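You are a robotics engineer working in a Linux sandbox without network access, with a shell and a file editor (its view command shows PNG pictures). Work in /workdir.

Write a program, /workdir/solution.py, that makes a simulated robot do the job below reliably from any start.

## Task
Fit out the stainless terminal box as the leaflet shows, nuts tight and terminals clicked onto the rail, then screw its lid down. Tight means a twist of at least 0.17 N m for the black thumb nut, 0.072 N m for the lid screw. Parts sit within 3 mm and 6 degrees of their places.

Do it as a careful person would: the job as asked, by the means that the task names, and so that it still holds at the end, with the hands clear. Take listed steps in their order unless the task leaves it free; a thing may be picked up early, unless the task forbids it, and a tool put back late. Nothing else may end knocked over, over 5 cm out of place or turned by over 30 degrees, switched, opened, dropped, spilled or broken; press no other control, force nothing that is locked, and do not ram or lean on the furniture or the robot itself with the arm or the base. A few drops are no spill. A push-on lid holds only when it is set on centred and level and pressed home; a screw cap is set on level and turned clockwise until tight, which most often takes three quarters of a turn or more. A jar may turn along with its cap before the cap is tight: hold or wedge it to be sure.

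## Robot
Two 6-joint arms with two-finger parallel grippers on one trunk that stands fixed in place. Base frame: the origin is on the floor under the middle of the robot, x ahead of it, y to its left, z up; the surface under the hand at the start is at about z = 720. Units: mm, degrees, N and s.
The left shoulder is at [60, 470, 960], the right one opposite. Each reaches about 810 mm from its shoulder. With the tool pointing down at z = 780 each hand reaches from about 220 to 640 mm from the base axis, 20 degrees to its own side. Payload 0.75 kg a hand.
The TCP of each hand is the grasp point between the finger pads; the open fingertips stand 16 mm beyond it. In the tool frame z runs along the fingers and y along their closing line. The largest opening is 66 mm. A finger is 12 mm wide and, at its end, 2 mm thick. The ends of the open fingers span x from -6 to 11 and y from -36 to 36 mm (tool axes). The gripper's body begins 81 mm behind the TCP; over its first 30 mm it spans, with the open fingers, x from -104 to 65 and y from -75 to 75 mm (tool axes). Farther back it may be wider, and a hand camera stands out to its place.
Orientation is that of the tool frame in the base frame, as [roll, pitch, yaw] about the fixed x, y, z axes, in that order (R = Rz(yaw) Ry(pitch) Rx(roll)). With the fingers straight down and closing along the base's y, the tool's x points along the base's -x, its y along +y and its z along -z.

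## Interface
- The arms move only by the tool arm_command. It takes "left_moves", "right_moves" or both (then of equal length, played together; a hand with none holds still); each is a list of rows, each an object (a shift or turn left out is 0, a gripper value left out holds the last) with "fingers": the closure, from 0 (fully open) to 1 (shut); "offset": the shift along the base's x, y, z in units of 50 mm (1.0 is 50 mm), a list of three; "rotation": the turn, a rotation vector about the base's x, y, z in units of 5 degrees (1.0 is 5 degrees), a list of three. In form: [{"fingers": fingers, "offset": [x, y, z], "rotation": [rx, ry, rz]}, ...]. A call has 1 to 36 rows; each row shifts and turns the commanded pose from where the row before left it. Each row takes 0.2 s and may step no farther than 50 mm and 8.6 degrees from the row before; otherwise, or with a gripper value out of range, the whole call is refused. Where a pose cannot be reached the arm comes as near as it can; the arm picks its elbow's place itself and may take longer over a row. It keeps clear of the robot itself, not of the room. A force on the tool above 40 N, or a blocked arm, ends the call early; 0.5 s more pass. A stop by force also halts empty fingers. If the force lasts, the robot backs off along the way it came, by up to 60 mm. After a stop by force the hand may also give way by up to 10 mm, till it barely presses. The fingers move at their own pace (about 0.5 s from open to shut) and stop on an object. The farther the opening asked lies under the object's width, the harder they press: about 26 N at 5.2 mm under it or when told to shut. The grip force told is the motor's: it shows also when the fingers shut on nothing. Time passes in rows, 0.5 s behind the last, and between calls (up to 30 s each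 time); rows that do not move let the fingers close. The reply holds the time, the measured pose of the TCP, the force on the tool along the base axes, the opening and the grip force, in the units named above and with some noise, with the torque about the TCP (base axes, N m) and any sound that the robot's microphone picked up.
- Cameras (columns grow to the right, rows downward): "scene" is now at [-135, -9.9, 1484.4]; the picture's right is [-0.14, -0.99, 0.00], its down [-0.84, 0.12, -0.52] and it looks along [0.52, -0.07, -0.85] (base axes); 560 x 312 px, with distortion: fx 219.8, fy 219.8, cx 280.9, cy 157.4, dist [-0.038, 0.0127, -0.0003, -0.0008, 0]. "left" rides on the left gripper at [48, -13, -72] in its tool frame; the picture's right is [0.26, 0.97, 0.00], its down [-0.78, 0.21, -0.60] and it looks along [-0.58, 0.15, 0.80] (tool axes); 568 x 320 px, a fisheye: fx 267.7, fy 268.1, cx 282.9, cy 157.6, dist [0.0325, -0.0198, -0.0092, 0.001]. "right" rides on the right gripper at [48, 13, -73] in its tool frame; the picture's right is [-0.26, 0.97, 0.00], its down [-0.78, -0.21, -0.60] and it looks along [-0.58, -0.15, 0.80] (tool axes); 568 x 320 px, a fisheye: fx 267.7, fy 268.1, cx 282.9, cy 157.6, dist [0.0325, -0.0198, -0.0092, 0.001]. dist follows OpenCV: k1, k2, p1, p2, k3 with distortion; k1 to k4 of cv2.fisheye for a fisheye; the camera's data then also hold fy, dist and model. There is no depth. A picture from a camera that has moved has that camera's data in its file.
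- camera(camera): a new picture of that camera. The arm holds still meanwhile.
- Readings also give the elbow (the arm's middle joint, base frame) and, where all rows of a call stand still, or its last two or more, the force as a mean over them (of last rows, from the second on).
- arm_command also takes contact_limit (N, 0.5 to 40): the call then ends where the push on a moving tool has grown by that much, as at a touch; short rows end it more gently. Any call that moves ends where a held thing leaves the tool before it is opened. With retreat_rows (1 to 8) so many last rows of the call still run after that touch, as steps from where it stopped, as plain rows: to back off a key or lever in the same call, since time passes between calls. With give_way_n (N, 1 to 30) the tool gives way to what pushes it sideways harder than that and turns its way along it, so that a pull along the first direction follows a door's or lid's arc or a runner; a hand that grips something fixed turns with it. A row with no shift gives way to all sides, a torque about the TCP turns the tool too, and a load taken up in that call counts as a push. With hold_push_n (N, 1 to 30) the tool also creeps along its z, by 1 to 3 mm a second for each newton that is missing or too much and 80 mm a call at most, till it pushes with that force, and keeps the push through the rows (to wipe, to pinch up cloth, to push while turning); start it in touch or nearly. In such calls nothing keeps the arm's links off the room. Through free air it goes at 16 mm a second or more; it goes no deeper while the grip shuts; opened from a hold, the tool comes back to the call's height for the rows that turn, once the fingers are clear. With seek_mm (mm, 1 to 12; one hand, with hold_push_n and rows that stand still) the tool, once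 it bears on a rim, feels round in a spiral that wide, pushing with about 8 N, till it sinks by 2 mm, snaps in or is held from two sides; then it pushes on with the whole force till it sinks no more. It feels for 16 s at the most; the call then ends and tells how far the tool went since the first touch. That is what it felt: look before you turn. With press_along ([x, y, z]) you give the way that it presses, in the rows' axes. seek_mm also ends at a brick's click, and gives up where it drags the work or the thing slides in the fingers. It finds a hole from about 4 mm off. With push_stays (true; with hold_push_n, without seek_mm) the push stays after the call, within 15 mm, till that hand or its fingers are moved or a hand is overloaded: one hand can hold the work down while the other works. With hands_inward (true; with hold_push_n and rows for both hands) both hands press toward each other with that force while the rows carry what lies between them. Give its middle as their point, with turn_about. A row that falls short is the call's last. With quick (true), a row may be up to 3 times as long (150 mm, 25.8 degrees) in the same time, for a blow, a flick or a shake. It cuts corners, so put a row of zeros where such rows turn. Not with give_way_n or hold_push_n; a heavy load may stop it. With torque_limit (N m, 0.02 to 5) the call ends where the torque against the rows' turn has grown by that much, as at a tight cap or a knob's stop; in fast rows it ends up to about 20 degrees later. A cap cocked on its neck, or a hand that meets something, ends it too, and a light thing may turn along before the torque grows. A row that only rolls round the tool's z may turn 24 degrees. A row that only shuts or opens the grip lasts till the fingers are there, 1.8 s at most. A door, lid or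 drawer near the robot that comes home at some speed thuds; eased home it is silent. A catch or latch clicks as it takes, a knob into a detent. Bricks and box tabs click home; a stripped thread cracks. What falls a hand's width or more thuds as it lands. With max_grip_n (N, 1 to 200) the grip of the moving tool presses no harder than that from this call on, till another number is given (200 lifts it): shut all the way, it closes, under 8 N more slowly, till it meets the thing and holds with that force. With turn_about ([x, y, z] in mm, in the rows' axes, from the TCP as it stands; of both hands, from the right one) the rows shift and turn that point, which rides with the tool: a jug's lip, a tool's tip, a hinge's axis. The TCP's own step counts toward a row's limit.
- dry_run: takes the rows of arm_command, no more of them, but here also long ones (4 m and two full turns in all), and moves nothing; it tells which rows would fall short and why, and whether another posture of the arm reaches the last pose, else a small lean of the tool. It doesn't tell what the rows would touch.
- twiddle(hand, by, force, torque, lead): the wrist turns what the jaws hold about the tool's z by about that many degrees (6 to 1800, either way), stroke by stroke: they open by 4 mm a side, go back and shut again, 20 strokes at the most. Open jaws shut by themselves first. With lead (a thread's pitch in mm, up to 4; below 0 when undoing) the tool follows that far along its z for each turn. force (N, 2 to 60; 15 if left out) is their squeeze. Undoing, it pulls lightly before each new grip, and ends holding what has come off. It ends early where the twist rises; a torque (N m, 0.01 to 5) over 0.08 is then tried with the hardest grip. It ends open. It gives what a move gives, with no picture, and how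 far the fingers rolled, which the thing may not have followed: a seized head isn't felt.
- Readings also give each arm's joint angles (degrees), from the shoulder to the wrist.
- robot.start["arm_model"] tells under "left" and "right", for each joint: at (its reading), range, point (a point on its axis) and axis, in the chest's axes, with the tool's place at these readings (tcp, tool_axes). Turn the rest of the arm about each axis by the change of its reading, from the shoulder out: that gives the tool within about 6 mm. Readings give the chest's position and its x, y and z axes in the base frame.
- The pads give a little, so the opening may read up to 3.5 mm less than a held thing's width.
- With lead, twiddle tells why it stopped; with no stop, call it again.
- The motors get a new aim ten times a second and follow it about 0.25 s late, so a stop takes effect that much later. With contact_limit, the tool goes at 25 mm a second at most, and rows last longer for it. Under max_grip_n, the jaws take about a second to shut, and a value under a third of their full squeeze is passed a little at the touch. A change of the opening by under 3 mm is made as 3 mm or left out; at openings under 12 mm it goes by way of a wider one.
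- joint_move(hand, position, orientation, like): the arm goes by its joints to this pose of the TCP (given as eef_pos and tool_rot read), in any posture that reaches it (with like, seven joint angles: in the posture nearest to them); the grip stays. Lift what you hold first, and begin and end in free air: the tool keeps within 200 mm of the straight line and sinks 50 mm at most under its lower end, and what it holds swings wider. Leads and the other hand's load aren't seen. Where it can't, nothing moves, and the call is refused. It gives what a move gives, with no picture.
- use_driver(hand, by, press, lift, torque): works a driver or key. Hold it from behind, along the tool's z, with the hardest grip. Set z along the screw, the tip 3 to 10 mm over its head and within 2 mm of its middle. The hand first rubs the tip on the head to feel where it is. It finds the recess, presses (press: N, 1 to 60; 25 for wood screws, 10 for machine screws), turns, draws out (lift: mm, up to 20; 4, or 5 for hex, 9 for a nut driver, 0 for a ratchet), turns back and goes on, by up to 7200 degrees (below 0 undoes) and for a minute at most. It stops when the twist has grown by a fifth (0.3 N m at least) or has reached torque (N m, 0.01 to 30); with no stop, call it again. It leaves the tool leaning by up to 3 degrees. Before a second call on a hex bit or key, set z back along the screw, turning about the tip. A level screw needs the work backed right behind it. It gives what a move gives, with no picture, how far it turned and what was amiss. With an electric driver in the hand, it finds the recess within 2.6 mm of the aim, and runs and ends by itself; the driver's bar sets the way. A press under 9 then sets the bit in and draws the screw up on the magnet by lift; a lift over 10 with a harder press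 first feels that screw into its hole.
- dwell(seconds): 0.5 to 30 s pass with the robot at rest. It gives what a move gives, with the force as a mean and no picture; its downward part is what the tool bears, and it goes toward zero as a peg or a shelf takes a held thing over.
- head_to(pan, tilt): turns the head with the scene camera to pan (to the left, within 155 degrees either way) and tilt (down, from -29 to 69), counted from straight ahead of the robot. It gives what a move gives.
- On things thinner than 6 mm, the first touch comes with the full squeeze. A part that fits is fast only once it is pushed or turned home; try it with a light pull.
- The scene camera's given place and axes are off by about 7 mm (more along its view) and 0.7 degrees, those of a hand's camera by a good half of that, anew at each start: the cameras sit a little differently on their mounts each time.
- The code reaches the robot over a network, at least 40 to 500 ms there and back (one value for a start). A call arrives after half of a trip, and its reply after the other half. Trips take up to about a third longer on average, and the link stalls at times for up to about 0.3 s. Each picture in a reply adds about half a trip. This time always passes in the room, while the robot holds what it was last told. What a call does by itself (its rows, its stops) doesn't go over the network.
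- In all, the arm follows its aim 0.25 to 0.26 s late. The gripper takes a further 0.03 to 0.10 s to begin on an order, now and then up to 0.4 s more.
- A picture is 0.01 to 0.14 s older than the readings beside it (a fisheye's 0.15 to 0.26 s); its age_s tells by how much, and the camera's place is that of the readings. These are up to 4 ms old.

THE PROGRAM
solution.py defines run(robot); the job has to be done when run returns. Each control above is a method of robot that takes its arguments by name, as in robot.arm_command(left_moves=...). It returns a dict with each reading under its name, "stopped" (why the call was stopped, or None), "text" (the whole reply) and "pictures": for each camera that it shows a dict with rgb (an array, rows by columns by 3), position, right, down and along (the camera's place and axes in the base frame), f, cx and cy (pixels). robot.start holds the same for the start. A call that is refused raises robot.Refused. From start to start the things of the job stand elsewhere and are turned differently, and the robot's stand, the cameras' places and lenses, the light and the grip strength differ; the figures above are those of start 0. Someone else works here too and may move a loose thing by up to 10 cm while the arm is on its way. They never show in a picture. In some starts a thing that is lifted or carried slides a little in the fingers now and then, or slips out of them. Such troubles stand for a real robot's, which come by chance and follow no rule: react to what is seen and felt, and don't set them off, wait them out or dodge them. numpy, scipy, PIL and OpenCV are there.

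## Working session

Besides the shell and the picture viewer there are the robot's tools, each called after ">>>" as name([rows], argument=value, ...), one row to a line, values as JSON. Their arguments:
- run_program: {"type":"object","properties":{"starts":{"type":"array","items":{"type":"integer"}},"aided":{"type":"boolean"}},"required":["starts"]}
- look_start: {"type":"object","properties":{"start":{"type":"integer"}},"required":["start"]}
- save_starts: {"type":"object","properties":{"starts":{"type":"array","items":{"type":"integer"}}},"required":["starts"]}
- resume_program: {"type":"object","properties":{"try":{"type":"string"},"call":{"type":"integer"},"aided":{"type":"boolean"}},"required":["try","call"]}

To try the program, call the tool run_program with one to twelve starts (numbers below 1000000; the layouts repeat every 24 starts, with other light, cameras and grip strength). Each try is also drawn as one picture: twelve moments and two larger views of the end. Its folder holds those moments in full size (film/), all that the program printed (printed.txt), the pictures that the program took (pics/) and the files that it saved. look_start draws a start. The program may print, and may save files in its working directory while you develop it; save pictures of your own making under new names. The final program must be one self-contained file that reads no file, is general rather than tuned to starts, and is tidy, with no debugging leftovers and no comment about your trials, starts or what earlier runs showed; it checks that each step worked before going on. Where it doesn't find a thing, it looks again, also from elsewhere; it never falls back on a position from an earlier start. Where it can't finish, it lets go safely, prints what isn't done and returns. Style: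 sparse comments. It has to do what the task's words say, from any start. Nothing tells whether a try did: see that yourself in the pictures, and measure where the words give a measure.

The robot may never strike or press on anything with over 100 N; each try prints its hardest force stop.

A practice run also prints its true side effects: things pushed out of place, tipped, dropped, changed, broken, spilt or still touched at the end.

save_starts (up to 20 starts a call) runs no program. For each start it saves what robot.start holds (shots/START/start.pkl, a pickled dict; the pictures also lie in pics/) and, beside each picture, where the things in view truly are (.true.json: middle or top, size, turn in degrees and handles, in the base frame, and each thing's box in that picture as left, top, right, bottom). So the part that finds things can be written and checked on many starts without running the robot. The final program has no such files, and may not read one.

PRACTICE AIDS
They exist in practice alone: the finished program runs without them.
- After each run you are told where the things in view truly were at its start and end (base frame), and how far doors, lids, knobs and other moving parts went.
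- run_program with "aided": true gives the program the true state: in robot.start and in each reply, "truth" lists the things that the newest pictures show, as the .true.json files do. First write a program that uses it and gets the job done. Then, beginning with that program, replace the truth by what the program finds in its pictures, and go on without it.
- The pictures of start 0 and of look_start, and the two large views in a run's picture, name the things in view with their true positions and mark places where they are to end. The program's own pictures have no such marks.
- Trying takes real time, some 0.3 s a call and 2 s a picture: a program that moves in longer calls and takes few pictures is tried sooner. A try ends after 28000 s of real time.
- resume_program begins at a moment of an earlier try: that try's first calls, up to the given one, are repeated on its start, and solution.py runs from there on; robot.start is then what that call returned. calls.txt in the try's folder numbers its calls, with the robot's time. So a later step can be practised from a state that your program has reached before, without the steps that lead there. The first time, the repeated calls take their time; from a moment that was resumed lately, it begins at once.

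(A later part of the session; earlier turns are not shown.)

```bash
cd /workdir && cat src/h_plan.py
```

```text
# ---------------------------------------------------------------- room for the hand

def lattice(x0, x1, y0, y1, z0, z1, step=22):
    """Points on the surface of a block."""
    lines = [np.linspace(a, b, int(np.ceil((b - a) / step)) + 1) for a, b in ((x0, x1), (y0, y1), (z0, z1))]
    P = np.stack(np.meshgrid(*lines), -1).reshape(-1, 3)
    return P[((P == (x0, y0, z0)) | (P == (x1, y1, z1))).any(1)]


def hand_points():
    """Points of the shut hand, how each moves as it opens, and its class: tip, finger or body."""
    (blade, _), (root, _) = finger_solids()
    rings = [(1 - f) * blade[:4] + f * blade[4:8] for f in (0, 0.1, 0.2, 0.32, 0.45, 0.6, 0.8, 1)]
    rings = [np.r_[r, (r[[0, 2]] + r[[1, 3]]) / 2] for r in rings]
    finger = np.concatenate(rings + [root[4:], (root[:4] + root[[4, 10, 11, 5]]) / 2])
    grade = (np.arange(len(finger)) >= 30).astype(int)
    body = np.concatenate([lattice(-28, 16, -75, 75, -98, -76), lattice(38, 66, -28, 28, -92, -62, 30),
                           lattice(-113, -65, -21, 21, -140, -95, 24), lattice(-62, 30, -30, 30, -190, -100, 46)])
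    return (np.r_[finger, finger * (1, -1, 1), body], np.repeat([0.5, -0.5, 0], [len(finger), len(finger), len(body)]),
            np.r_[grade, grade, np.full(len(body), 2)])


def bench_top(box, step, margin):
    """A grid of points on the bench, to which the box is bolted."""
    x, y = np.meshgrid(np.arange(BENCH[0] + margin, BENCH[1] - margin, step), np.arange(BENCH[2] + margin, BENCH[3] - margin, step))
    return apply(box, np.c_[x.ravel(), y.ravel(), 0 * x.ravel()])


class Terrain:
    """Heights of all that stands on the bench, widened by several margins."""

    CORNER, SIZE, RADII = np.array([-60, -850]), np.array([1000, 1600]), (2, 5, 10, 18, 30, 55)
    POINTS, SLIDE, CLASS = hand_points()
    STAND = [block(-60, 182, -600, 600, TABLE, 835)] + [cylinder(60, 470 * a, 95, TABLE, 1000) for a in SIGNS]
    # for tips, fingers and body: which widening, and how far above it
    TIGHT, ROOMY, WIDE = ((0, 1, 2), (-1, 1, 5)), ((1, 2, 3), (-1, 4, 14)), ((3, 3, 4), (18, 18, 22))

    def __init__(self, things, box):
        self.box = box.pose()
        shapes = [(apply(t.pose(), s.points), t.kind.margin) for t in things for s in t.model.solids]
        self.maps = np.zeros((len(self.RADII), *self.SIZE), np.uint8)
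        for P, margin in sorted(shapes + [(s.points, 0) for s in self.STAND], key=lambda s: s[0][:, 2].max()):
            outline = cv2.convexHull((P[:, :2] - self.CORNER)[:, ::-1].round().astype(np.int32))
            top = int(np.clip(P[:, 2].max() - TABLE + 0.5, 0, 255))
            for heights, radius in zip(self.maps, self.RADII):
                cv2.fillConvexPoly(heights, outline, top)
                cv2.polylines(heights, [outline], True, top, 2 * (radius + margin))

    def above(self, P, level):
        cell = np.clip((P[..., :2] - self.CORNER + 0.5).astype(np.int32), 0, self.SIZE - 1)
        return P[..., 2] - TABLE - self.maps[level, cell[..., 0], cell[..., 1]]

    def free(self, arm, q, opening, *margins):
        """For each set of margins, which postures leave the hand and forearm that much room."""
        T = arm.poses(q).astype(np.float32)
        P = self.POINTS.astype(np.float32) @ np.swapaxes(T[:, :3, :3], 1, 2) + T[:, None, :3, 3]
        P += (np.reshape(opening, (-1, 1)) * self.SLIDE).astype(np.float32)[..., None] * T[:, None, :3, 1]
        joints = chain(q + arm.joints.offset)[2]
        forearm = apply(arm.base.pose(), np.linspace(joints[:, 2], joints[:, 3], 8, axis=1))
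        clear = (self.above(forearm, 5) > 45).all(1)
        return [clear & (self.above(P, np.take(levels, self.CLASS)) > np.take(heights, self.CLASS)).all(1) for levels, heights in margins]

    def passable(self, arm, path, margins):
        path = np.asarray(path)
        if not np.isfinite(path).all() or not self.free(arm, path, max(arm.width, arm.opening), margins)[0].all():
            return False
        if arm.held is None or margins is not self.WIDE:
            return True
        T = arm.poses(path) @ arm.held.local
        P = np.r_[arm.held.model.corners, arm.held.model.P[::4]]
        return (self.above(P @ np.swapaxes(T[:, :3, :3], 1, 2) + T[:, None, :3, 3], 3) > 18).all()

    def rate(self, arm, tools, opening, lean_cost=0.7):
        """How awkward each tool pose is for the arm; inf where it cannot be taken."""
        shape, tools = tools.shape[:-2], tools.reshape(-1, 4, 4)
        cost = np.full(len(tools), np.inf)
        k = np.flatnonzero((np.abs(tools[:, 2, 1]) < 0.2) & (tools[:, 2, 2] < -0.5))
        q = arm.solve(tools[k])
        ok = within_range(q)
        k, q = k[ok], q[ok]
        tight, roomy = self.free(arm, q, np.broadcast_to(opening, shape).ravel()[k], self.TIGHT, self.ROOMY)
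        lean = np.degrees(np.arcsin(tools[k, 2, 0])) / 30
        cost[k] = np.where(tight, 3.0 * ~roomy + strain(q) + lean_cost * lean ** 2 * np.where(lean < 0, 1.6, 1), np.inf)
        return cost.reshape(shape)

    def spots(self, kind, count=9):
        """Free places on the table, spread out, where a part may be set down."""
        room = ndimage.distance_transform_edt(self.maps[0, ::5, ::5] == 0) * 5
        least = np.sort(np.ptp(kind.model.corners, axis=0))[1] / 2 + 14
        P = bench_top(self.box, 10, 50)[:, :2].astype(int)
        P = P[(P[:, 0] > 230) & (P[:, 0] < 620)]
        room = room[tuple(((P - self.CORNER) // 5).T)]
        worth = np.where(room > least, np.minimum(room - least, 50) - 0.12 * np.abs(P[:, 1]) - 0.1 * np.abs(P[:, 0] - 300), -np.inf)
        found = []
        while len(found) < count and np.isfinite(worth.max()):
            found.append(P[worth.argmax()])
            worth[np.linalg.norm(P - found[-1], axis=1) < 65] = -np.inf
        return found

    def stages(self, kind):
        """Poses in which the part could wait on the table."""
        rests = kind.rests[:2 if kind is TERMINAL else 1]
        poses = [shift(x, y, TABLE) @ spin(z=yaw) @ rest for x, y in self.spots(kind) for rest in rests
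                 for yaw in range(0, 360, 15 if kind.mass > 0.05 else 30)]
        outline = np.r_[kind.model.corners, kind.model.P[::3]]
        return np.array([T for T in poses if (self.above(apply(T, outline) * (1, 1, 0), 2) == -TABLE).all()]).reshape(-1, 4, 4)


def strain(q):
    """Grows as a posture nears the joints' limits, a straight elbow or a straight wrist."""
    return (np.maximum(JOINT_LOW + (10, 10, 16, 25, 14, 25) - q, 0) + np.maximum(q - JOINT_HIGH + (10, 6, 10, 25, 8, 25), 0)) @ (0.1, 0.2, 0.13, 0.08, 0.12, 0.08)


def eased(a, b, pace=1.0):
    """Joint path from a to b, one posture for each row."""
    T = forward(np.linspace(a, b, 5))
    length = sum(np.linalg.norm(gap(v, u).reshape(2, 3), axis=1) for u, v in zip(T, T[1:]))
    n = int((length / (40, 7)).max() / pace) + 2
    speed = np.minimum(np.minimum(np.arange(n), np.arange(n)[::-1]) * 0.6 + 0.4, 1)
    return a + np.outer(np.cumsum(speed) / speed.sum(), b - a)


def ladder(arm, q):
    """Postures that lift the hand from q, straight up as far as the arm's reach lets it."""
    rungs, T = [q], arm.poses(q)
    for height in (20, 45, 75, 110, 150, 200, 260):
        U = shift(z=height) @ T
        wrist = U[:3, 3] - HAND * U[:3, 2] - arm.base.pose()[:3, 3]
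        U[:2, 3] -= unit(wrist[:2]) * max(0, np.hypot(*wrist[:2]) - np.sqrt(max(601 ** 2 - wrist[2] ** 2, 0)))
        r = arm.solve(U)
        rungs.append(r if within_range(r, 4) and np.abs(r - rungs[-1]).max() < 35 else rungs[-1] - (0, 5, 0, 0, 0, 0))
    return rungs + [np.r_[q[0], arm.home[1:5], q[5]]]


def route(terrain, arm, goal):
    """A joint path that rises, crosses over everything with room to spare and comes down."""
    ends = [ladder(arm, q) for q in (arm.q, goal)]
    usable = []
    for rungs in ends:
        usable.append([])
        for i, q in enumerate(rungs):
            if i > 2 and not terrain.passable(arm, np.linspace(rungs[i - 1], q, 6)[1:], Terrain.TIGHT):
                break
            if terrain.passable(arm, [q], Terrain.WIDE):
                usable[-1].append(i)
    up, down = ends
    for i, j in sorted(((i, j) for i in usable[0] for j in usable[1]), key=lambda p: p[0] ** 1.5 + p[1] ** 1.5):
        across = eased(up[i], down[j], 0.7 if arm.load > 0.1 else 1)
        if terrain.passable(arm, np.r_[[up[i]], eased(up[i], down[j], 0.3)], Terrain.WIDE):
            return climb(up[:i + 1]) + list(across) + climb(down[j::-1])
    raise Trouble("no free way for the arm")


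def climb(rungs):
    return [q for a, b in zip(rungs, rungs[1:]) for q in np.linspace(a, b, 3)[1:]]


# ---------------------------------------------------------------- which hand takes a part, how, and where to

REGRASP = 5.0


class Move:
    """One carry: the arm, its grasp, the twin under which the part is taken, and where it goes."""

    def __init__(self, cost, arm, grasp, twin, place, final):
        self.cost, self.arm, self.grasp, self.twin, self.place, self.final = cost, arm, grasp, twin, place, final


def skew_grasps(terrain, arms, thing):
    """The handiest grasps from any side, good enough to bring a small part into the open."""
    T, corners = thing.pose(), thing.model.corners - thing.model.middle
    up = T[2, :3]
    found, height = [], np.ptp(corners @ up)
    for yaw in range(0, 180, 5):
        y = T[:3, :3].T @ turn((0, 0, yaw)) @ EY
        width, skew = 2 * np.abs(corners @ y).max(), np.degrees(np.arccos(min(1, np.abs(y).max())))
        for aside, level in ((0, -0.2), (0, 0.1), (-0.25, 0.1), (0.25, 0.1)) if width < 60 else ():
            point = thing.model.middle + level * height * up + aside * thing.model.radius * np.cross(y, up)
            found += grip(point, y, width, 8 + skew / 5 + 8 * abs(aside) + 5 * level, final=False, leans=range(-55, 60, 5), down=-up)
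    cost = rating(terrain, arms, T[None], found).reshape(len(arms), -1).min(0)
    return [found[i] for i in np.argsort(cost)[:60]]


def rating(terrain, arms, poses, grasps, lean_cost=0.7, spare=11):
    """Cost of holding a part in each pose (rows) with each arm and grasp (columns)."""
    tools, opening = np.array([g.tool for g in grasps]), np.array([min(g.opening, g.width + spare) for g in grasps])
    extra = np.array([g.cost / 2 for g in grasps])
    return np.concatenate([terrain.rate(a, poses[:, None] @ tools, opening, lean_cost) + extra for a in arms], 1).astype(np.float32)


def plan(terrain, arms, thing, goals, spare, stroke=0):
    """The first of the cheapest series of carries that brings a part to one of the goal poses."""
    kind, grasps, here = thing.kind, thing.kind.grasps, thing.pose()
    starts, ends = rating(terrain, arms, here @ np.array(kind.twins), grasps), rating(terrain, arms, np.array(goals), grasps, 2.5, spare)
    ends[:, np.tile([not g.final for g in grasps], len(arms))] = np.inf
    ends = np.mean([np.roll(ends, i, 0) for i in range(stroke + 1)], 0)
    total, stages = starts.min(0) + ends, np.zeros((0, 4, 4))
    if not total.min() < REGRASP:
        stages = terrain.stages(kind)
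        held = rating(terrain, arms, stages, grasps)
        left = (held + ends.min(0)).min(1, initial=np.inf) + REGRASP
        for _ in range(2):
            left = np.minimum(left, (held + (held + left[:, None]).min(0, initial=np.inf)).min(1, initial=np.inf) + REGRASP)
        left += np.linalg.norm(stages[:, :2, 3] - here[:2, 3], axis=1) / 400
        total = np.r_[total, starts.min(0) + held + left[:, None]]
        if not np.isfinite(total.min()) and kind.model.radius < 40 and len(stages):
            grasps, spots = skew_grasps(terrain, arms, thing), terrain.spots(kind)
            stages = np.array([shift(*p) @ spin(z=yaw) @ shift(*-thing.middle()[:2]) @ here for p in spots for yaw in range(0, 360, 30)])
            starts, far = rating(terrain, arms, here[None], grasps), np.repeat(np.arange(len(spots)) / 3, 12)
            total = np.r_[np.full((len(goals), starts.size), np.inf), starts + rating(terrain, arms, stages, grasps) + far[:, None] + 4 * REGRASP]
    place, column = np.unravel_index(total.argmin(), total.shape)
    final = place < len(goals)
    return Move(total[place, column], arms[column // len(grasps)], grasps[column % len(grasps)], kind.twins[starts[:, column].argmin()],
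                place if final else stages[place - len(goals)], final)


def free_stage(terrain, arm, thing):
    """The handiest place on the table for the part that the arm holds."""
    stages = terrain.stages(thing.kind)
    if not arm.grasp.square:
        stages = np.array([shift(*p, TABLE) @ spin(z=yaw) @ thing.kind.resting(thing.kind.nearest_rest(thing.pose())[:3, :3])
                           for p in terrain.spots(thing.kind) for yaw in range(0, 360, 30)]).reshape(-1, 4, 4)
    cost = rating(terrain, [arm], stages, [arm.grasp])[:, 0] + np.linalg.norm(stages[:, :2, 3] - thing.middle()[:2], axis=1) / 400
    if not np.isfinite(cost).any():
        raise Trouble(f"no room for the {thing}")
    return stages[cost.argmin()]


def best_stroke(terrain, arms, T, grasps, opening):
    """Arm, grasp and falling yaws of the best clockwise stroke about the upright axis of T."""
    yaws, options = np.arange(0, -360, -6), []
    frames = np.array([T @ spin(z=a) for a in yaws])
    for arm in arms:
        for grasp in grasps:
            tools = frames @ grasp.tool
            cost, q = terrain.rate(arm, tools, opening), arm.solve(tools)
            cost[~(np.abs(q - np.roll(q, 1, 0)).max(1) < 20)] = np.inf
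            for n in (30, 24, 20, 16, 12, 10, 8, 6, 4):
                mean = np.mean([np.roll(cost, -i) for i in range(n + 1)], 0) / 2 + 25 / n
                options.append((mean.min(), arm, grasp, yaws[mean.argmin()] - 6 * np.arange(n + 1)))
    return min(options, key=lambda o: o[0])
```

```bash
cd /workdir && cat src/i_hand.py
```

```text
# ---------------------------------------------------------------- looking round, taking and setting down

class Handler(Bench):
    """Moves the hands over the bench."""

    def __init__(self, robot):
        super().__init__(robot)
        self.random = np.random.default_rng(0)
        self.lenses = {a: View(robot.start["pictures"][a.side], a.camera, [(finger_model(66.0), a.tool)]) for a in self.arms}
        self.open_area = {a: ~grow(view.blind, 9) & view.inside(view.grid, 16) for a, view in self.lenses.items()}

    def terrain(self, but=None):
        return Terrain([t for t in self.known() if t is not but and all(t is not a.held for a in self.arms)], self.box)

    def go(self, arm, q, rest=2):
        """Takes an arm to a posture in free air, with the other one parked."""
        terrain = self.terrain()
        for other in self.arms:
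            if other is not arm and np.abs(other.q - other.home).max() > 8:
                other.follow(route(terrain, other, other.home), learn=True)
        arm.follow(route(terrain, arm, q), rest, learn=True)
        if not arm.anchored:
            arm.anchor()

    def begin(self):
        """Parks the arms and finds the box, first with the head, then with each hand."""
        for arm in self.arms:
            arm.follow(list(eased(arm.q, arm.q - (0, 9, 0, 0, 0, 0))) + list(eased(arm.q - (0, 9, 0, 0, 0, 0), arm.home)), 1)
            arm.anchor()
        for pan, tilt, widen in ((0, 52, 1), (-10, 58, 1.3), (10, 46, 1.6), (0, 60, 2)):
            self.robot.head_to(pan=pan, tilt=tilt)
            self.overview(self.robot.camera(camera="scene")["pictures"]["scene"], widen)
            if all(t.parent for t in self.fixtures):
                break
        else:
            raise Trouble("the box and its neighbours are not to be seen")
        for arm in self.arms[::-1]:
            self.calibrate(arm)

    def calibrate(self, arm):
        """Views the box from several sides, which tells how the arm's readings are off."""
        points, taken = apply(self.box.pose(), BOX.model.corners[:48:2]), []
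        for _ in range(7):
            _, q, _ = self.vantage([arm], points, 430 if not taken else 380, taken, height=275 if not taken else 0, occlusion=False)
            self.go(arm, q)
            taken.append(q)
            if self.look(arm, [self.box], strict=True).get(self.box):
                arm.sightings += 1
            if arm.sightings == 3:
                return
        raise Trouble(f"the {arm.side} camera does not make out the box")

    def vantage(self, arms, points, reach, taken=(), height=0, occlusion=True):
        """An arm and posture from which the camera sees many of the points, and which ones."""
        terrain, n, options = self.terrain(), 2500, []
        for arm in arms:
            angles = self.random.uniform((-180, -30, -14), (180, 50, 14), (n, 3))
            R = Rotation.from_euler("ZYX", angles, degrees=True).as_matrix() @ turn((0, 180, 0))
            mark = arm.camera.local[:3, 3] + np.outer(self.random.uniform(0.6, 0.9, n) * reach, (-0.33, 0, 0.94))
            T = np.tile(np.eye(4), (n, 1, 1))
            T[:, :3, :3], T[:, :3, 3] = R, points[self.random.integers(len(points), size=n)] - np.einsum("nij,nj->ni", R, mark)
            q = arm.solve(T)
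            q = q[within_range(q) & (T[:, 2, 3] > TABLE + height)]
            q = q[strain(q) < 1.5]
            q = q[terrain.free(arm, q, 66, Terrain.WIDE)[0]][:400]
            eyes, lens = arm.poses(q) @ arm.camera.local, self.lenses[arm]
            Q = (points - eyes[:, None, :3, 3]) @ eyes[:, :3, :3]
            U = np.clip(lens.pixels(Q), 0, lens.size - 1).astype(int)
            far = np.linalg.norm(Q, axis=2)
            seen = self.open_area[arm][U[..., 1], U[..., 0]] & (far < reach) & (eyes[:, None, 2, 3] - points[:, 2] > 0.55 * far)
            worth = 1 / (1 + (np.abs(q - arm.q) * (2, 2, 2, 1, 1, 1)).max(1, initial=0) / 300)
            for old in taken:
                worth *= np.minimum(0.2 + np.abs(q - old).max(1, initial=0) / 70, 1)
            for i in np.argsort(-worth * seen.sum(1))[:10]:
                for t in (self.box, self.leaflet, self.stand) if occlusion else ():
                    I = inv(t.pose())
                    seen[i] &= t.model.entry(apply(I, eyes[i, :3, 3]), (points - eyes[i, :3, 3]) @ I[:3, :3].T) > 0.99
                options.append((worth[i] * seen[i].sum(), arm, q[i], seen[i]))
        if not options:
            raise Trouble("no place to look from")
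        return max(options, key=lambda o: o[0])[1:]

    def search(self, done, reach, near=None):
        """Looks over the bench, or round a place on it, until done() holds."""
        points = bench_top(self.box.pose(), 24, 8)
        points = points[(points[:, 0] > 180) & (self.terrain().above(points, 0) > -2)] + (0, 0, 3)
        weight = apply(inv(self.box.pose()), points)[:, 0] > -290
        points = points[weight if near is None else np.linalg.norm(points[:, :2] - near[:2], axis=1) < 140]
        for _ in range(30):
            if done() or len(points) < 3:
                break
            arm, q, seen = self.vantage(self.arms, points, reach)
            if seen.sum() < 3:
                break
            arm.opening = 66
            self.go(arm, q)
            self.look(arm, find=True)
            points = points[~seen]
        return done()

    def hover(self, terrain, arm, T, distance):
        """A posture short of a tool pose from which the way to it is straight and free."""
        for slant in (1, 0.5, 0):
            away = unit(EZ * (1 - slant) - slant * T[:3, 2])
            path = arm.solve(np.array([pose(away * d) @ T for d in np.linspace(8, distance, 6)]))
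            if within_range(path, 4).all() and terrain.passable(arm, path, Terrain.TIGHT):
                return path[-1]
        return ladder(arm, arm.solve(T))[2]

    def pick(self, thing, move):
        arm, grasp, terrain = move.arm, move.grasp, self.terrain(thing)
        thing.local = thing.local @ move.twin
        planned = thing.pose() @ grasp.tool
        arm.opening = grasp.opening
        q = self.hover(terrain, arm, planned, 50)
        arm.opening = 66 if terrain.free(arm, q[None], 66, Terrain.ROOMY)[0][0] else grasp.opening
        self.go(arm, q)
        if not self.look(arm, [thing], find=True).get(thing):
            raise Trouble(f"the {thing} is not where it was")
        T = thing.pose() @ grasp.tool
        if np.abs(gap(T, planned)).max() > 3 and not np.isfinite(self.terrain(thing).rate(arm, T, grasp.opening)):
            raise Trouble(f"the {thing} needs another grasp")
        arm.jaws(grasp.opening)
        way = arm.pose()[:3, 3] - T[:3, 3]
        arm.line(pose(way * 0.35) @ T, learn=True)
        arm.settle(pose(way * 0.35) @ T, 1.5, 2.5, 2, tries=3)
        arm.line(T, 8)
        arm.settle(T, *((0.9, 0.8) if thing.kind is SCREW else (1.3, 1.3)), 2, learn=False)
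        before = thing.within(arm.tool)
        arm.jaws(0)
        if not grasp.width - (5 if grasp.square else 25) < arm.width < grasp.width + 3 or arm.width < 1:
            arm.jaws(min(66, grasp.opening + 4))
            arm.line(pose(way) @ T)
            thing.loosen(spread(4, 4, 0, 0, 0, 10))
            raise Trouble(f"the fingers missed the {thing}")
        self.take(arm, thing, grasp, before)
        arm.line(shift(z=12) @ arm.pose())

    def take(self, arm, thing, grasp, before):
        """The fingers have centred and squared the part along their closing line."""
        thing.attach(arm.tool, spread(0.5, 10, 0.5, 10, 1.5, 10))
        thing.local = before
        if grasp.square:
            thing.pin(inv(grasp.tool), 1e3, 0.4, 1e3, 1.5, 1e3, 1.0)
        arm.held, arm.grasp, arm.load, arm.holding_width = thing, grasp, thing.kind.mass, arm.width

    def recheck(self, arm, *others):
        """Finds how the held part lies in the fingers now, since it may have slid."""
        thing = arm.held
        if arm.width < arm.holding_width - 3 and arm.width < 0.5 * arm.grasp.width:
            raise Trouble(f"the {thing} has left the fingers")
        for slide, twist in ((1.0, 2.5), (4, 10)):
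            thing.loosen(spread(slide, 0.1, slide, twist / 3, twist, twist / 6))
            if self.look(arm, [*others, thing]).get(thing):
                return True
        return False

    def let_go(self, arm, parent, opening):
        thing = arm.held
        thing.attach(parent, spread(0, 0))
        arm.held, arm.load = None, 0.0
        arm.jaws(opening)

    def back_off(self, arm, thing, distance=50):
        arm.line(arm.poses(self.hover(self.terrain(thing), arm, arm.pose(), distance)), rest=1)

    def set_down(self, arm, place):
        """Leaves the held part on the table."""
        thing, terrain = arm.held, self.terrain()

        def tool():
            for local in (thing.local, inv(arm.grasp.tool)):
                T = place @ inv(local)
                T[2, 3] += TABLE - apply(T @ thing.local, thing.model.corners)[:, 2].min()
                if np.isfinite(terrain.rate(arm, shift(z=1) @ T, arm.grasp.opening)):
                    break
            return T

        self.go(arm, arm.solve(shift(z=30) @ tool()))
        self.recheck(arm)
        T = tool()
        arm.line(shift(z=5) @ T)
        arm.settle(shift(z=5) @ T, 3, 3, 2, tries=2, learn=False)
        for _ in range(3):
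            arm.line(shift(z=-2) @ T)
            if arm.pose()[2, 3] < T[2, 3] + 1:
                break
        self.let_go(arm, self.world, arm.grasp.opening)
        thing.loosen(spread(2, 2, 20, 30, 30, 4 if arm.grasp.square else 15))
        thing.pin(thing.kind.nearest_rest(thing.local), 1e3, 1e3, 0.15, 0.2, 0.2, 1e3)
        self.back_off(arm, thing)

    def locate(self, choices):
        """Makes sure that the place of one of these parts is known."""
        def found():
            return any(t.parent is not None for t in choices)

        for near, reach in [(t.last_seen, 330) for t in choices if t.last_seen is not None][:2] + [(None, 380), (None, 280)]:
            if self.search(found, reach, near):
                return
        raise Trouble(f"no {choices[0]} is to be seen")

    def fetch(self, choices, goals, spare=11, stroke=0):
        """Gets one of some like parts into a hand that can bring it to a goal pose."""
        self.locate(choices)
        for _ in range(7):
            moves = [(plan(self.terrain(t), self.arms, t, goals(), spare, stroke), t) for t in choices if t.parent is not None]
            move, thing = min(moves, key=lambda m: m[0].cost, default=(None, choices[0]))
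            if move is None or not np.isfinite(move.cost):
                raise Trouble(f"no {thing} within reach")
            self.pick(thing, move)
            if move.final:
                return move
            self.set_down(move.arm, move.place)
            choices = [thing]
        raise Trouble(f"no good grasp on the {thing}")

    def lift_clear(self, arm):
        arm.follow(climb(ladder(arm, arm.q)[:3]), 1)
        arm.anchor()

    def recover(self):
        """After trouble: brings the hands into free air and empties them."""
        for arm in self.arms:
            thing = arm.held
            if thing is None and arm.width < 60 and arm.opening < 3:
                arm.jaws(min(66, arm.width + 8))
            if not self.terrain().passable(arm, [arm.q], Terrain.WIDE) or not arm.anchored:
                self.lift_clear(arm)
            if thing is None:
                continue
            arm.jaws(0)
            if arm.width < max(0.5 * arm.grasp.width, arm.holding_width - 8):
                thing.forget()
                arm.held, arm.load = None, 0.0
                arm.jaws(66)
            else:
                self.set_down(arm, free_stage(self.terrain(), arm, thing))
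```

```bash
cd /workdir && cat src/j_job.py
```

```text
# ---------------------------------------------------------------- fitting the parts

class Seat:
    """Where a part belongs in a frame; it is let go at `release` and first meets its mate `entry` above that."""

    def __init__(self, frame, local, entry, clear, release=np.eye(4)):
        self.frame, self.local, self.entry, self.clear, self.release = frame, local, entry, clear, release

    def pose(self):
        return self.frame.pose() @ self.local @ self.release


class Job(Handler):
    def aim(self, arm, seat, height=0.0, aside=np.zeros(6)):
        return nudge(shift(z=height) @ seat.pose() @ arm.twin, aside) @ inv(arm.held.local)

    def height(self, thing, seat):
        return thing.pose()[2, 3] - seat.pose()[2, 3]

    def offer(self, choices, seat, spare=11, stroke=0):
        """Brings a part to just above where it meets its mate."""
        twins = choices[0].kind.twins
        move = self.fetch(choices, lambda: [seat.pose() @ twin for twin in twins], spare, stroke)
        arm = move.arm
        arm.twin = twins[move.place]
        self.go(arm, arm.solve(self.aim(arm, seat, seat.clear)))
        self.recheck(arm, self.box)
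        return arm

    def steer(self, arm, seat, height, aside=np.zeros(6), across=0.7, **options):
        thing = arm.held
        angle = np.clip(40 / thing.model.radius, 0.35, 2.0)
        return arm.settle(self.aim(arm, seat, height, aside), across, 2.0, (max(angle, 1), max(angle, 1), angle), thing.local[:3, 3], **options)

    def line_up(self, arm, seat, aside=np.zeros(6)):
        arm.line(self.aim(arm, seat, seat.entry + 6, aside), 10, learn=True)
        self.steer(arm, seat, seat.entry + 5, aside, 1.5, tries=2)
        self.recheck(arm, self.box)
        self.steer(arm, seat, seat.entry + 4, aside, learn=False)

    def wiggle(self, arm, seat, radius, press, turns=3, aside=np.zeros(6)):
        """Presses lightly and circles, so that a part on the rim of its hole drops in."""
        thing = arm.held
        height, f = self.height(thing, seat), np.linspace(0, 1, 8 * turns + 1)[1:]
        r, a = radius * np.minimum(1.2 * f, 9 - 9 * f), 2 * np.pi * turns * f
        yaw = np.degrees(r / thing.model.radius) * np.sin(1.6 * a) * (thing.model.radius > 40)
        path = [self.aim(arm, seat, height, d + aside) for d in np.c_[r * np.cos(a), r * np.sin(a), np.zeros((len(f), 3)), yaw]]
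        arm.follow(arm.solve(np.array(path)), push=-press * EZ)

    def lower(self, arm, seat, to, step=6, aside=np.zeros(6), pushes=(0, 1.2, 2.5)):
        """Goes down by steps, pushing a little where it sticks, and tells whether the part got so far."""
        thing, stuck = arm.held, 0
        for _ in range(20):
            before = self.height(thing, seat)
            if before < to + 0.7 or stuck == len(pushes):
                break
            goal = max(to - 1.5, before - step)
            q = arm.toward(self.aim(arm, seat, goal, aside), thing.local[:3, 3], np.array([0.7, 0.7, 1, 1, 1, 0.5]))
            arm.follow(np.linspace(arm.q, q, 3)[1:], push=np.outer((0.5, 1), -pushes[stuck] * EZ))
            stuck = stuck + 1 if before - self.height(thing, seat) < 0.25 * (before - goal) else 0
        return self.height(thing, seat) < to + 0.7

    def work_down(self, arm, seat, to, radii, aside=np.zeros(6), slack=0.7):
        """Lowers the held part, with a wiggle wherever it is held up."""
        for radius in (*radii, None):
            self.lower(arm, seat, to, aside=aside)
            if self.height(arm.held, seat) < to + slack:
                return True
            if radius:
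                self.wiggle(arm, seat, radius, 2.0, 2 + (radius > 3), aside)
        return False

    def insert(self, arm, seat, to, slack=2.0, aside=np.zeros(6), radii=(2.5, 4.5)):
        """Gets the held part past the rim of its mate and down to a height."""
        for _ in range(3):
            self.line_up(arm, seat, aside)
            if self.work_down(arm, seat, max(to, seat.entry - 3.5), radii, aside) and self.work_down(arm, seat, to, (1.5, 3), aside, slack):
                return
        raise Trouble(f"the {arm.held} does not go in")

    def press(self, arm, forces):
        """Presses the held part down ever harder until it snaps in."""
        q, snapped = arm.q, False
        for force in forces:
            arm.follow([q] * 3, 1, push=np.outer((force - 4, force - 2, force), -EZ))
            snapped = arm.heard("snap", "click")
            if snapped:
                break
        arm.follow([arm.q] * 2, 1, push=np.outer((force / 2, 0.5), -EZ))
        return snapped

    def leave(self, arm, seat, opening, exact=0.7):
        thing = arm.held
        self.let_go(arm, seat.frame, opening)
        thing.local = thing.local @ inv(arm.twin)
        thing.loosen(spread(1, 1, 20, 10, 10, 2))
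        thing.pin(seat.local, exact, exact, 1.5, 1, 1, exact)
        thing.fitted = True
        self.back_off(arm, thing)
        return thing

    def check(self, arm, thing, seat):
        """Looks whether the part lies in its seat; if it lies elsewhere, it counts as loose again."""
        thing.loosen(spread(1, 1, 1.5, *[60 / thing.model.radius] * 3))
        taken = []
        while not self.look(arm, [self.box, thing]).get(thing) and len(taken) < 3:
            _, q, _ = self.vantage([arm], apply(thing.pose(), thing.model.corners), 300 + thing.model.radius, taken)
            self.go(arm, q)
            taken.append(q)
            thing.loosen(spread(1.5, 1.5, 2, *[100 / thing.model.radius] * 3))
        off = gap(thing.within(seat.frame), seat.local)
        if np.linalg.norm(off[:3]) > 3.5 or np.linalg.norm(off[3:]) > 6:
            thing.fitted = False
            raise Trouble(f"the {thing} does not lie in its place")

    def loose(self, things, colour=None):
        return [t for t in things if not t.fitted and colour in (None, t.colour)]

    def fit_plate(self):
        seat = Seat(self.box, shift(z=POST_TOP), 9, 60, shift(z=13) @ spin(x=5))
        arm = self.offer([self.plate], seat, 5)
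        self.insert(arm, seat, -3, 7)
        self.check(arm, self.leave(arm, seat, 17), seat)

    def fit_rail(self):
        seat = Seat(self.box, shift(z=PLATE_TOP), STUD_TOP - PLATE_TOP, 45)
        arm = self.offer([self.rail], seat)
        self.insert(arm, seat, 0)
        self.press(arm, (6, 12))
        self.check(arm, self.leave(arm, seat, 43), seat)

    def start_nut(self, stud):
        seat = Seat(self.box, shift(*stud, RAIL_FLOOR), STUD_TOP - RAIL_FLOOR - 6.5, 34, shift(z=6.5))
        arm = self.offer(self.loose(self.nuts), seat, 7)
        self.insert(arm, seat, 0, 3)
        self.leave(arm, seat, 31, 0.3)

    def fit_terminal(self, place):
        seat = Seat(self.box, shift(ROW_PITCH * (place - 4), 0, RAIL_TOP - 5), 5, 43)
        arm = self.offer(self.loose(self.terminals, ROW[place]), seat)
        aside = np.r_[4.5 * self.box.pose()[:3, 0], 0, 0, 0]
        self.steer(arm, seat, seat.clear - 4, aside, 1.5)
        self.insert(arm, seat, 0.5, 1.8, aside, (2, 3))
        for _ in range(3):
            self.steer(arm, seat, self.height(arm.held, seat), -0.1 * aside, 0.8, learn=False, push=-EZ)
            self.recheck(arm, self.box)
            off = gap(arm.held.within(self.box), seat.local @ arm.twin)
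            if np.linalg.norm(off[:2]) < 1.8:
                break
        if np.linalg.norm(off[:2]) > 2.7 or not self.press(arm, (10, 14, 18, 23)):
            raise Trouble(f"the {arm.held} does not click onto the rail")
        self.look(arm, [self.box, self.leave(arm, seat, 59)])

    def fit_entry(self, x):
        seat = Seat(self.box, shift(x, -76.25, NOTCH_FLOOR), BOX_TOP - NOTCH_FLOOR, 48)
        arm = self.offer(self.loose(self.entries), seat)
        self.insert(arm, seat, 0)
        self.press(arm, (8, 14, 20))
        self.check(arm, self.leave(arm, seat, 38), seat)

    def fit_lid(self):
        seat = Seat(self.box, shift(z=LID_SEAT), 7.5, 30)
        arm = self.offer([self.lid], seat)
        self.insert(arm, seat, 0)
        self.press(arm, (8, 16))
        self.check(arm, self.leave(arm, seat, arm.grasp.opening), seat)

    def start_screw(self, hole):
        seat = Seat(self.lid, shift(*hole, LID_THICKNESS), 11.5, 30, shift(z=6))
        arm = self.offer(self.loose(self.screws), seat)
        self.insert(arm, seat, 0, 4)
        self.leave(arm, seat, 15, 0.3)

    def screw_down(self, frame, local, grasps, turns, twist):
        """Turns a nut or screw clockwise, stroke by stroke, until it resists with this much twist."""
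        thing = min((t for t in self.nuts + self.screws if t.fitted), key=lambda t: np.linalg.norm((t.pose() - frame.pose() @ local)[:3, 3]))
        terrain, width, lower = self.terrain(thing), grasps[0].width, 0.0
        cost, arm, grasp, yaws = best_stroke(terrain, self.arms, frame.pose() @ local, grasps, width + 7)
        if not np.isfinite(cost):
            raise Trouble(f"no room to turn the {thing}")
        span = yaws[0] - yaws[-1]

        def tools():
            return np.array([frame.pose() @ local @ shift(z=-lower) @ spin(z=a) @ grasp.tool
                             for a in np.linspace(yaws[0], yaws[-1], int(span / 7.6) + 2)])

        arm.opening = width + 7
        self.go(arm, self.hover(terrain, arm, tools()[0], 30))
        self.look(arm, [self.box, frame])
        arm.line(tools()[0], learn=True)
        felt, misses = [], 0
        for _ in range(int(360 * turns / span) + 4):
            arm.settle(tools()[0], 1.6, 1.3, 2.5, tries=3)
            path = arm.solve(tools())
            arm.follow(path[1:], push=-1.5 * EZ, jaws=(0, 0))
            gripped, cracked = arm.width > 0.8 * width, arm.heard("crack")
            felt.append(arm.twist() * gripped)
            arm.follow(np.r_[[arm.q], path[-2::-1]], 1, learn=True, jaws=(1, width + 7))
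            if not gripped:
                misses, lower = misses + 1, min(lower + 1, 3)
                self.look(arm, [self.box, frame])
            if min(felt[-2:]) > twist and len(felt) > 1 or misses > 8 or cracked:
                break
        self.back_off(arm, thing, 35)
        if not min(felt[-2:]) > twist:
            raise Trouble(f"the {thing} does not get tight")

    def tighten_nut(self, stud):
        self.screw_down(self.box, shift(*stud, RAIL_FLOOR), NUT_TURNING, 10, 0.33)

    def tighten_screw(self, hole):
        self.screw_down(self.lid, shift(*hole, LID_THICKNESS), SCREW_TURNING, 9, 0.17)

    def steps(self):
        yield "the mounting plate", self.fit_plate
        yield "the rail", self.fit_rail
        for n, stud in enumerate(STUDS, 1):
            yield f"thumb nut {n}", partial(self.start_nut, stud)
            yield f"tightening thumb nut {n}", partial(self.tighten_nut, stud)
        for n, colour in enumerate(ROW):
            yield f"terminal {n + 1} ({colour})", partial(self.fit_terminal, n)
        for n, x in enumerate(NOTCHES, 1):
            yield f"cable entry {n}", partial(self.fit_entry, x)
        yield "the lid", self.fit_lid
        for n, hole in enumerate(LID_HOLES, 1):
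            yield f"lid screw {n}", partial(self.start_screw, hole)
            yield f"tightening lid screw {n}", partial(self.tighten_screw, hole)

    def attempt(self, step, tries=6):
        for left in range(tries)[::-1]:
            try:
                self.recover()
                return step()
            except Trouble as trouble:
                print(trouble)
                if not left:
                    raise
```

```bash
cd /workdir && cat src/g_scene.py
```

```text
# ---------------------------------------------------------------- the bench and all that is on it

class Bench:
    """What is known of the work: keeps the things' poses up with the pictures."""

    def __init__(self, robot):
        self.robot, self.belief = robot, Belief()
        self.world = Frame(self.belief)
        self.arms = [Arm(robot, self.belief, self.world, side) for side in ("right", "left")]

        def make(kind, colour, count=1):
            return [Thing(self.belief, kind, colour) for _ in range(count)]

        (self.box,), (self.leaflet,) = make(BOX, "steel"), make(LEAFLET, "pale")
        (self.plate,), (self.rail,), (self.lid,) = make(PLATE, "orange"), make(RAIL, "steel"), make(LID, "steel")
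        (self.strip,), (self.stand,) = make(STRIP, "pale"), make(STAND, "pale")
        self.terminals = [Thing(self.belief, TERMINAL, colour) for colour in ROW]
        self.nuts, self.entries, self.screws = make(NUT, "black", 2), make(ENTRY, "black", 2), make(SCREW, "steel", 6)
        self.fixtures = [self.box, self.leaflet, self.stand, self.strip]
        self.parts = [self.plate, self.lid, self.rail] + self.terminals + self.entries + self.nuts + self.screws
        self.things = self.fixtures + self.parts

    def known(self):
        return [t for t in self.things if t.parent is not None]

    def screens(self, view, thing):
        return view.screens + [(t.model, t) for t in self.known() if t is not thing and view.faces(t)]

    def look(self, arm, first=(), find=False, strict=False):
        """Takes a picture with a hand's camera; tells for each thing in sight whether it was where expected."""
        view = View(arm.picture(), arm.camera, [(finger_model(round(arm.width, 1)), arm.tool)])
        view.q, view.arm = arm.q, arm
        return self.study(view, first, find, strict)

    def study(self, view, first=(), find=False, strict=False):
        self.view = view
        fingers, tool = view.screens[0]
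        if view.arm.held is None and view.arm.width > 25:
            track(view, tool, fingers, [], 0.6)
        if strict:
            return {t: track(view, t, t.model, self.screens(view, t), 0.47, budget=60000, keep=8) for t in first}
        things = [t for t in self.known() if t is not self.leaflet and not (t.fitted and t.kind in (NUT, SCREW)) and view.faces(t)
                  and view.distance(t.middle()) < 420 + t.model.radius]
        seen = {}
        for thing in sorted(things, key=lambda t: (first.index(t) if t in first else len(first), view.distance(t.middle()) / t.model.radius))[:None if find else 8]:
            seen[thing] = self.follow(view, thing)
        if find:
            self.discover(view)
        return seen

    def follow(self, view, thing):
        loose = thing.parent is self.world and thing in self.parts
        screens = self.screens(view, thing)
        if loose:
            thing.loosen(spread(0.1, 0.1, 0, 0, 0, 3 / thing.model.radius))
        elif thing in (self.strip, self.stand):
            thing.loosen(spread(0.7, 0.7, 0.2, 0, 0, 0.3))
        found = track(view, thing, thing.model, screens, 0.36 if thing.colour == "steel" or thing.colour == "black" and not loose else 0.55)
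        if loose:
            score = self.likeness(view, thing)
            if score is not None and score < (0.45 if found else 0.6):
                thing.forget()
                return False
            if found:
                self.inspect(view, thing)
        return found

    def hidden(self, view, but=None):
        masks = [view.silhouette(t.model, t.pose()) for t in self.known() if t is not but and view.faces(t)]
        return view.blind | grow(sum(masks, np.zeros(view.blind.shape)) > 0, 2)

    def likeness(self, view, thing):
        """How well the thing's colour fills its silhouette; None where much of it is hidden."""
        shape = view.silhouette(thing.model, thing.pose()) > 0.5
        shown = shape & ~view.blind
        for other in self.known():
            if other is not thing and view.faces(other) and view.distance(other.middle()) < view.distance(thing.middle()) + other.model.radius:
                shown &= view.silhouette(other.model, other.pose()) == 0
        if shown.sum() < max(25, 0.6 * shape.sum()) or not view.inside(view.project(thing.middle())):
            return None
        return view.evidence(thing.colour)[shown].mean() + (0.2 if thing.colour == "steel" else 0)

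    def shade(self, view, model, T):
        shape = ~grow(view.silhouette(model, T) < 0.5, 1) & ~view.blind
        return np.percentile(view.tones[0][..., 2][shape], 65) if shape.any() else 0.0

    def inspect(self, view, thing):
        """Gathers what the outline does not tell: grey or white, and which end is which."""
        if thing.colour in ("grey", "white"):
            thing.shades.append(self.shade(view, thing.model, thing.pose()))
        if thing.kind.spot:
            point, channel = thing.kind.spot
            U = view.project(apply(thing.pose(), [point, apply(spin(z=180), point)]))
            if view.inside(U).all() and not view.blind[tuple(U.round().astype(int).T[::-1])].any():
                here, there = (cv2.getRectSubPix(view.tones[0][..., channel].copy(), (3, 3), tuple(u)).min() for u in U)
                thing.votes += (there - here) * 300 / view.distance(thing.middle())
                if thing.votes < 0:
                    thing.local, thing.votes = thing.local @ spin(z=180), -thing.votes

    def on_mat(self, view):
        mask = np.zeros(view.blind.shape, np.uint8)
        if view.tones[1].any():
            cv2.fillConvexPoly(mask, cv2.convexHull(cv2.findNonZero(view.tones[1].astype(np.uint8))), 1)
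        return mask > 0

    def discover(self, view, among=None, reach=520):
        """Looks for the things whose place is unknown."""
        hidden, mat = self.hidden(view), self.on_mat(view)
        for colour in ("orange", "green", "blue", "red", "steel"):
            evidence = {c: view.evidence(c) for c in ((colour, "black") if colour == "steel" else (colour,))}
            for _ in range(2):
                found = False
                for centre, blob in blobs(evidence[colour] * mat, hidden, 14):
                    missing = {(t.kind, t.colour): t for t in reversed(among or self.parts) if t.parent is None
                               and (t.colour == colour or colour == "steel" and t.colour in ("grey", "white", "black"))}
                    if missing and view.distance(view.on_level(centre, TABLE)) < reach and (blob & ~hidden).sum() > 0.6 * blob.sum():
                        thing = self.name_blob(view, missing, evidence, hidden, centre, blob)
                        if thing:
                            found, hidden = True, self.hidden(view)
                if not found:
                    break

    def name_blob(self, view, missing, evidence, hidden, centre, blob):
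        light = np.percentile(view.tones[0][..., 2][blob], 60)
        scale = view.f[0] / view.distance(view.on_level(centre, TABLE))
        best = (0.0, None, None)
        for kind in dict.fromkeys(k for k, _ in missing):
            size = blob.sum() / (kind.model.radius * scale) ** 2
            dark = kind in (NUT, ENTRY)
            if size < 0.12 or size > 7 or (dark and light > -0.4) or (kind is TERMINAL and light < -0.55 and "steel" in evidence):
                continue
            seeds = [centre]
            if size > 2.6 and kind.model.radius < 40 or not blob[tuple(centre.round().astype(int)[::-1])]:
                seeds.append(np.array(cv2.minMaxLoc(cv2.distanceTransform(blob.astype(np.uint8), cv2.DIST_L2, 3))[3], float))
            proof = evidence["black" if "black" in evidence and kind in (NUT, ENTRY, TERMINAL) else next(iter(evidence))]
            for seed in seeds:
                score, T = recognise(view, kind, proof, hidden, seed, blob.sum())
                best = max(best, (score + (0.07 if kind is SCREW else 0), T, kind), key=lambda b: b[0])
        score, T, kind = best
        if score < 0.7:
            return None
        options = [t for (k, _), t in missing.items() if k is kind]
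        white = kind is TERMINAL and self.shade(view, kind.model, T) > 0.5
        thing = max(options, key=lambda t: (t.colour == "white") == white)
        self.settle(view, thing, T)
        return thing

    def settle(self, view, thing, T):
        """Enters a thing that rests on the table about at T."""
        thing.reset(view.eye, inv(view.eye.pose()) @ T, spread(0, 0))
        thing.attach(self.world, spread(3, 3, 20, 5, 5, 5))
        thing.pin(thing.local, 1e3, 1e3, 0.15, 0.2, 0.2, 1e3)
        thing.shades = []
        if track(view, thing, thing.model, self.screens(view, thing), 0.4, search=False):
            self.inspect(view, thing)

    def overview(self, picture, widen=1.0):
        """Finds the large things in a picture from the head: the box, its neighbours, then the loose ones."""
        view = View(picture, Frame(self.belief, self.world, camera_pose(picture), spread(5, 0.6)))
        blank = View({**picture, "rgb": cv2.morphologyEx(view.rgb, cv2.MORPH_CLOSE, np.ones((13, 13), np.uint8))}, view.eye)
        areas = [(self.box, (480, 0), -90, (55, 60, 3)), (self.leaflet, (220, 0), 0, (28, 45, 6)),
                 (self.strip, (80, -265), -90, (10, 10, 2)), (self.stand, (0, -385), 0, (10, 10, 2))]
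        for thing, place, yaw, size in areas:
            if thing.parent is None and (thing is self.box or self.box.parent):
                x, y = np.add(place, 0 if thing is self.box else self.box.pose()[:2, 3])
                a, b, c = np.multiply(size, widen)
                thing.reset(self.world, shift(x, y, TABLE) @ spin(z=yaw), spread(a, b, 0.1, 0.05, 0.05, c))
                if not track(blank if thing is self.leaflet else view, thing, thing.model, self.screens(view, thing), 0.35, budget=40000):
                    thing.forget()
                elif thing in (self.strip, self.stand):
                    thing.loosen(spread(6, 6, 0, 0, 0, 2))
        self.discover(view, self.parts[:3], 2000)
        return view
```

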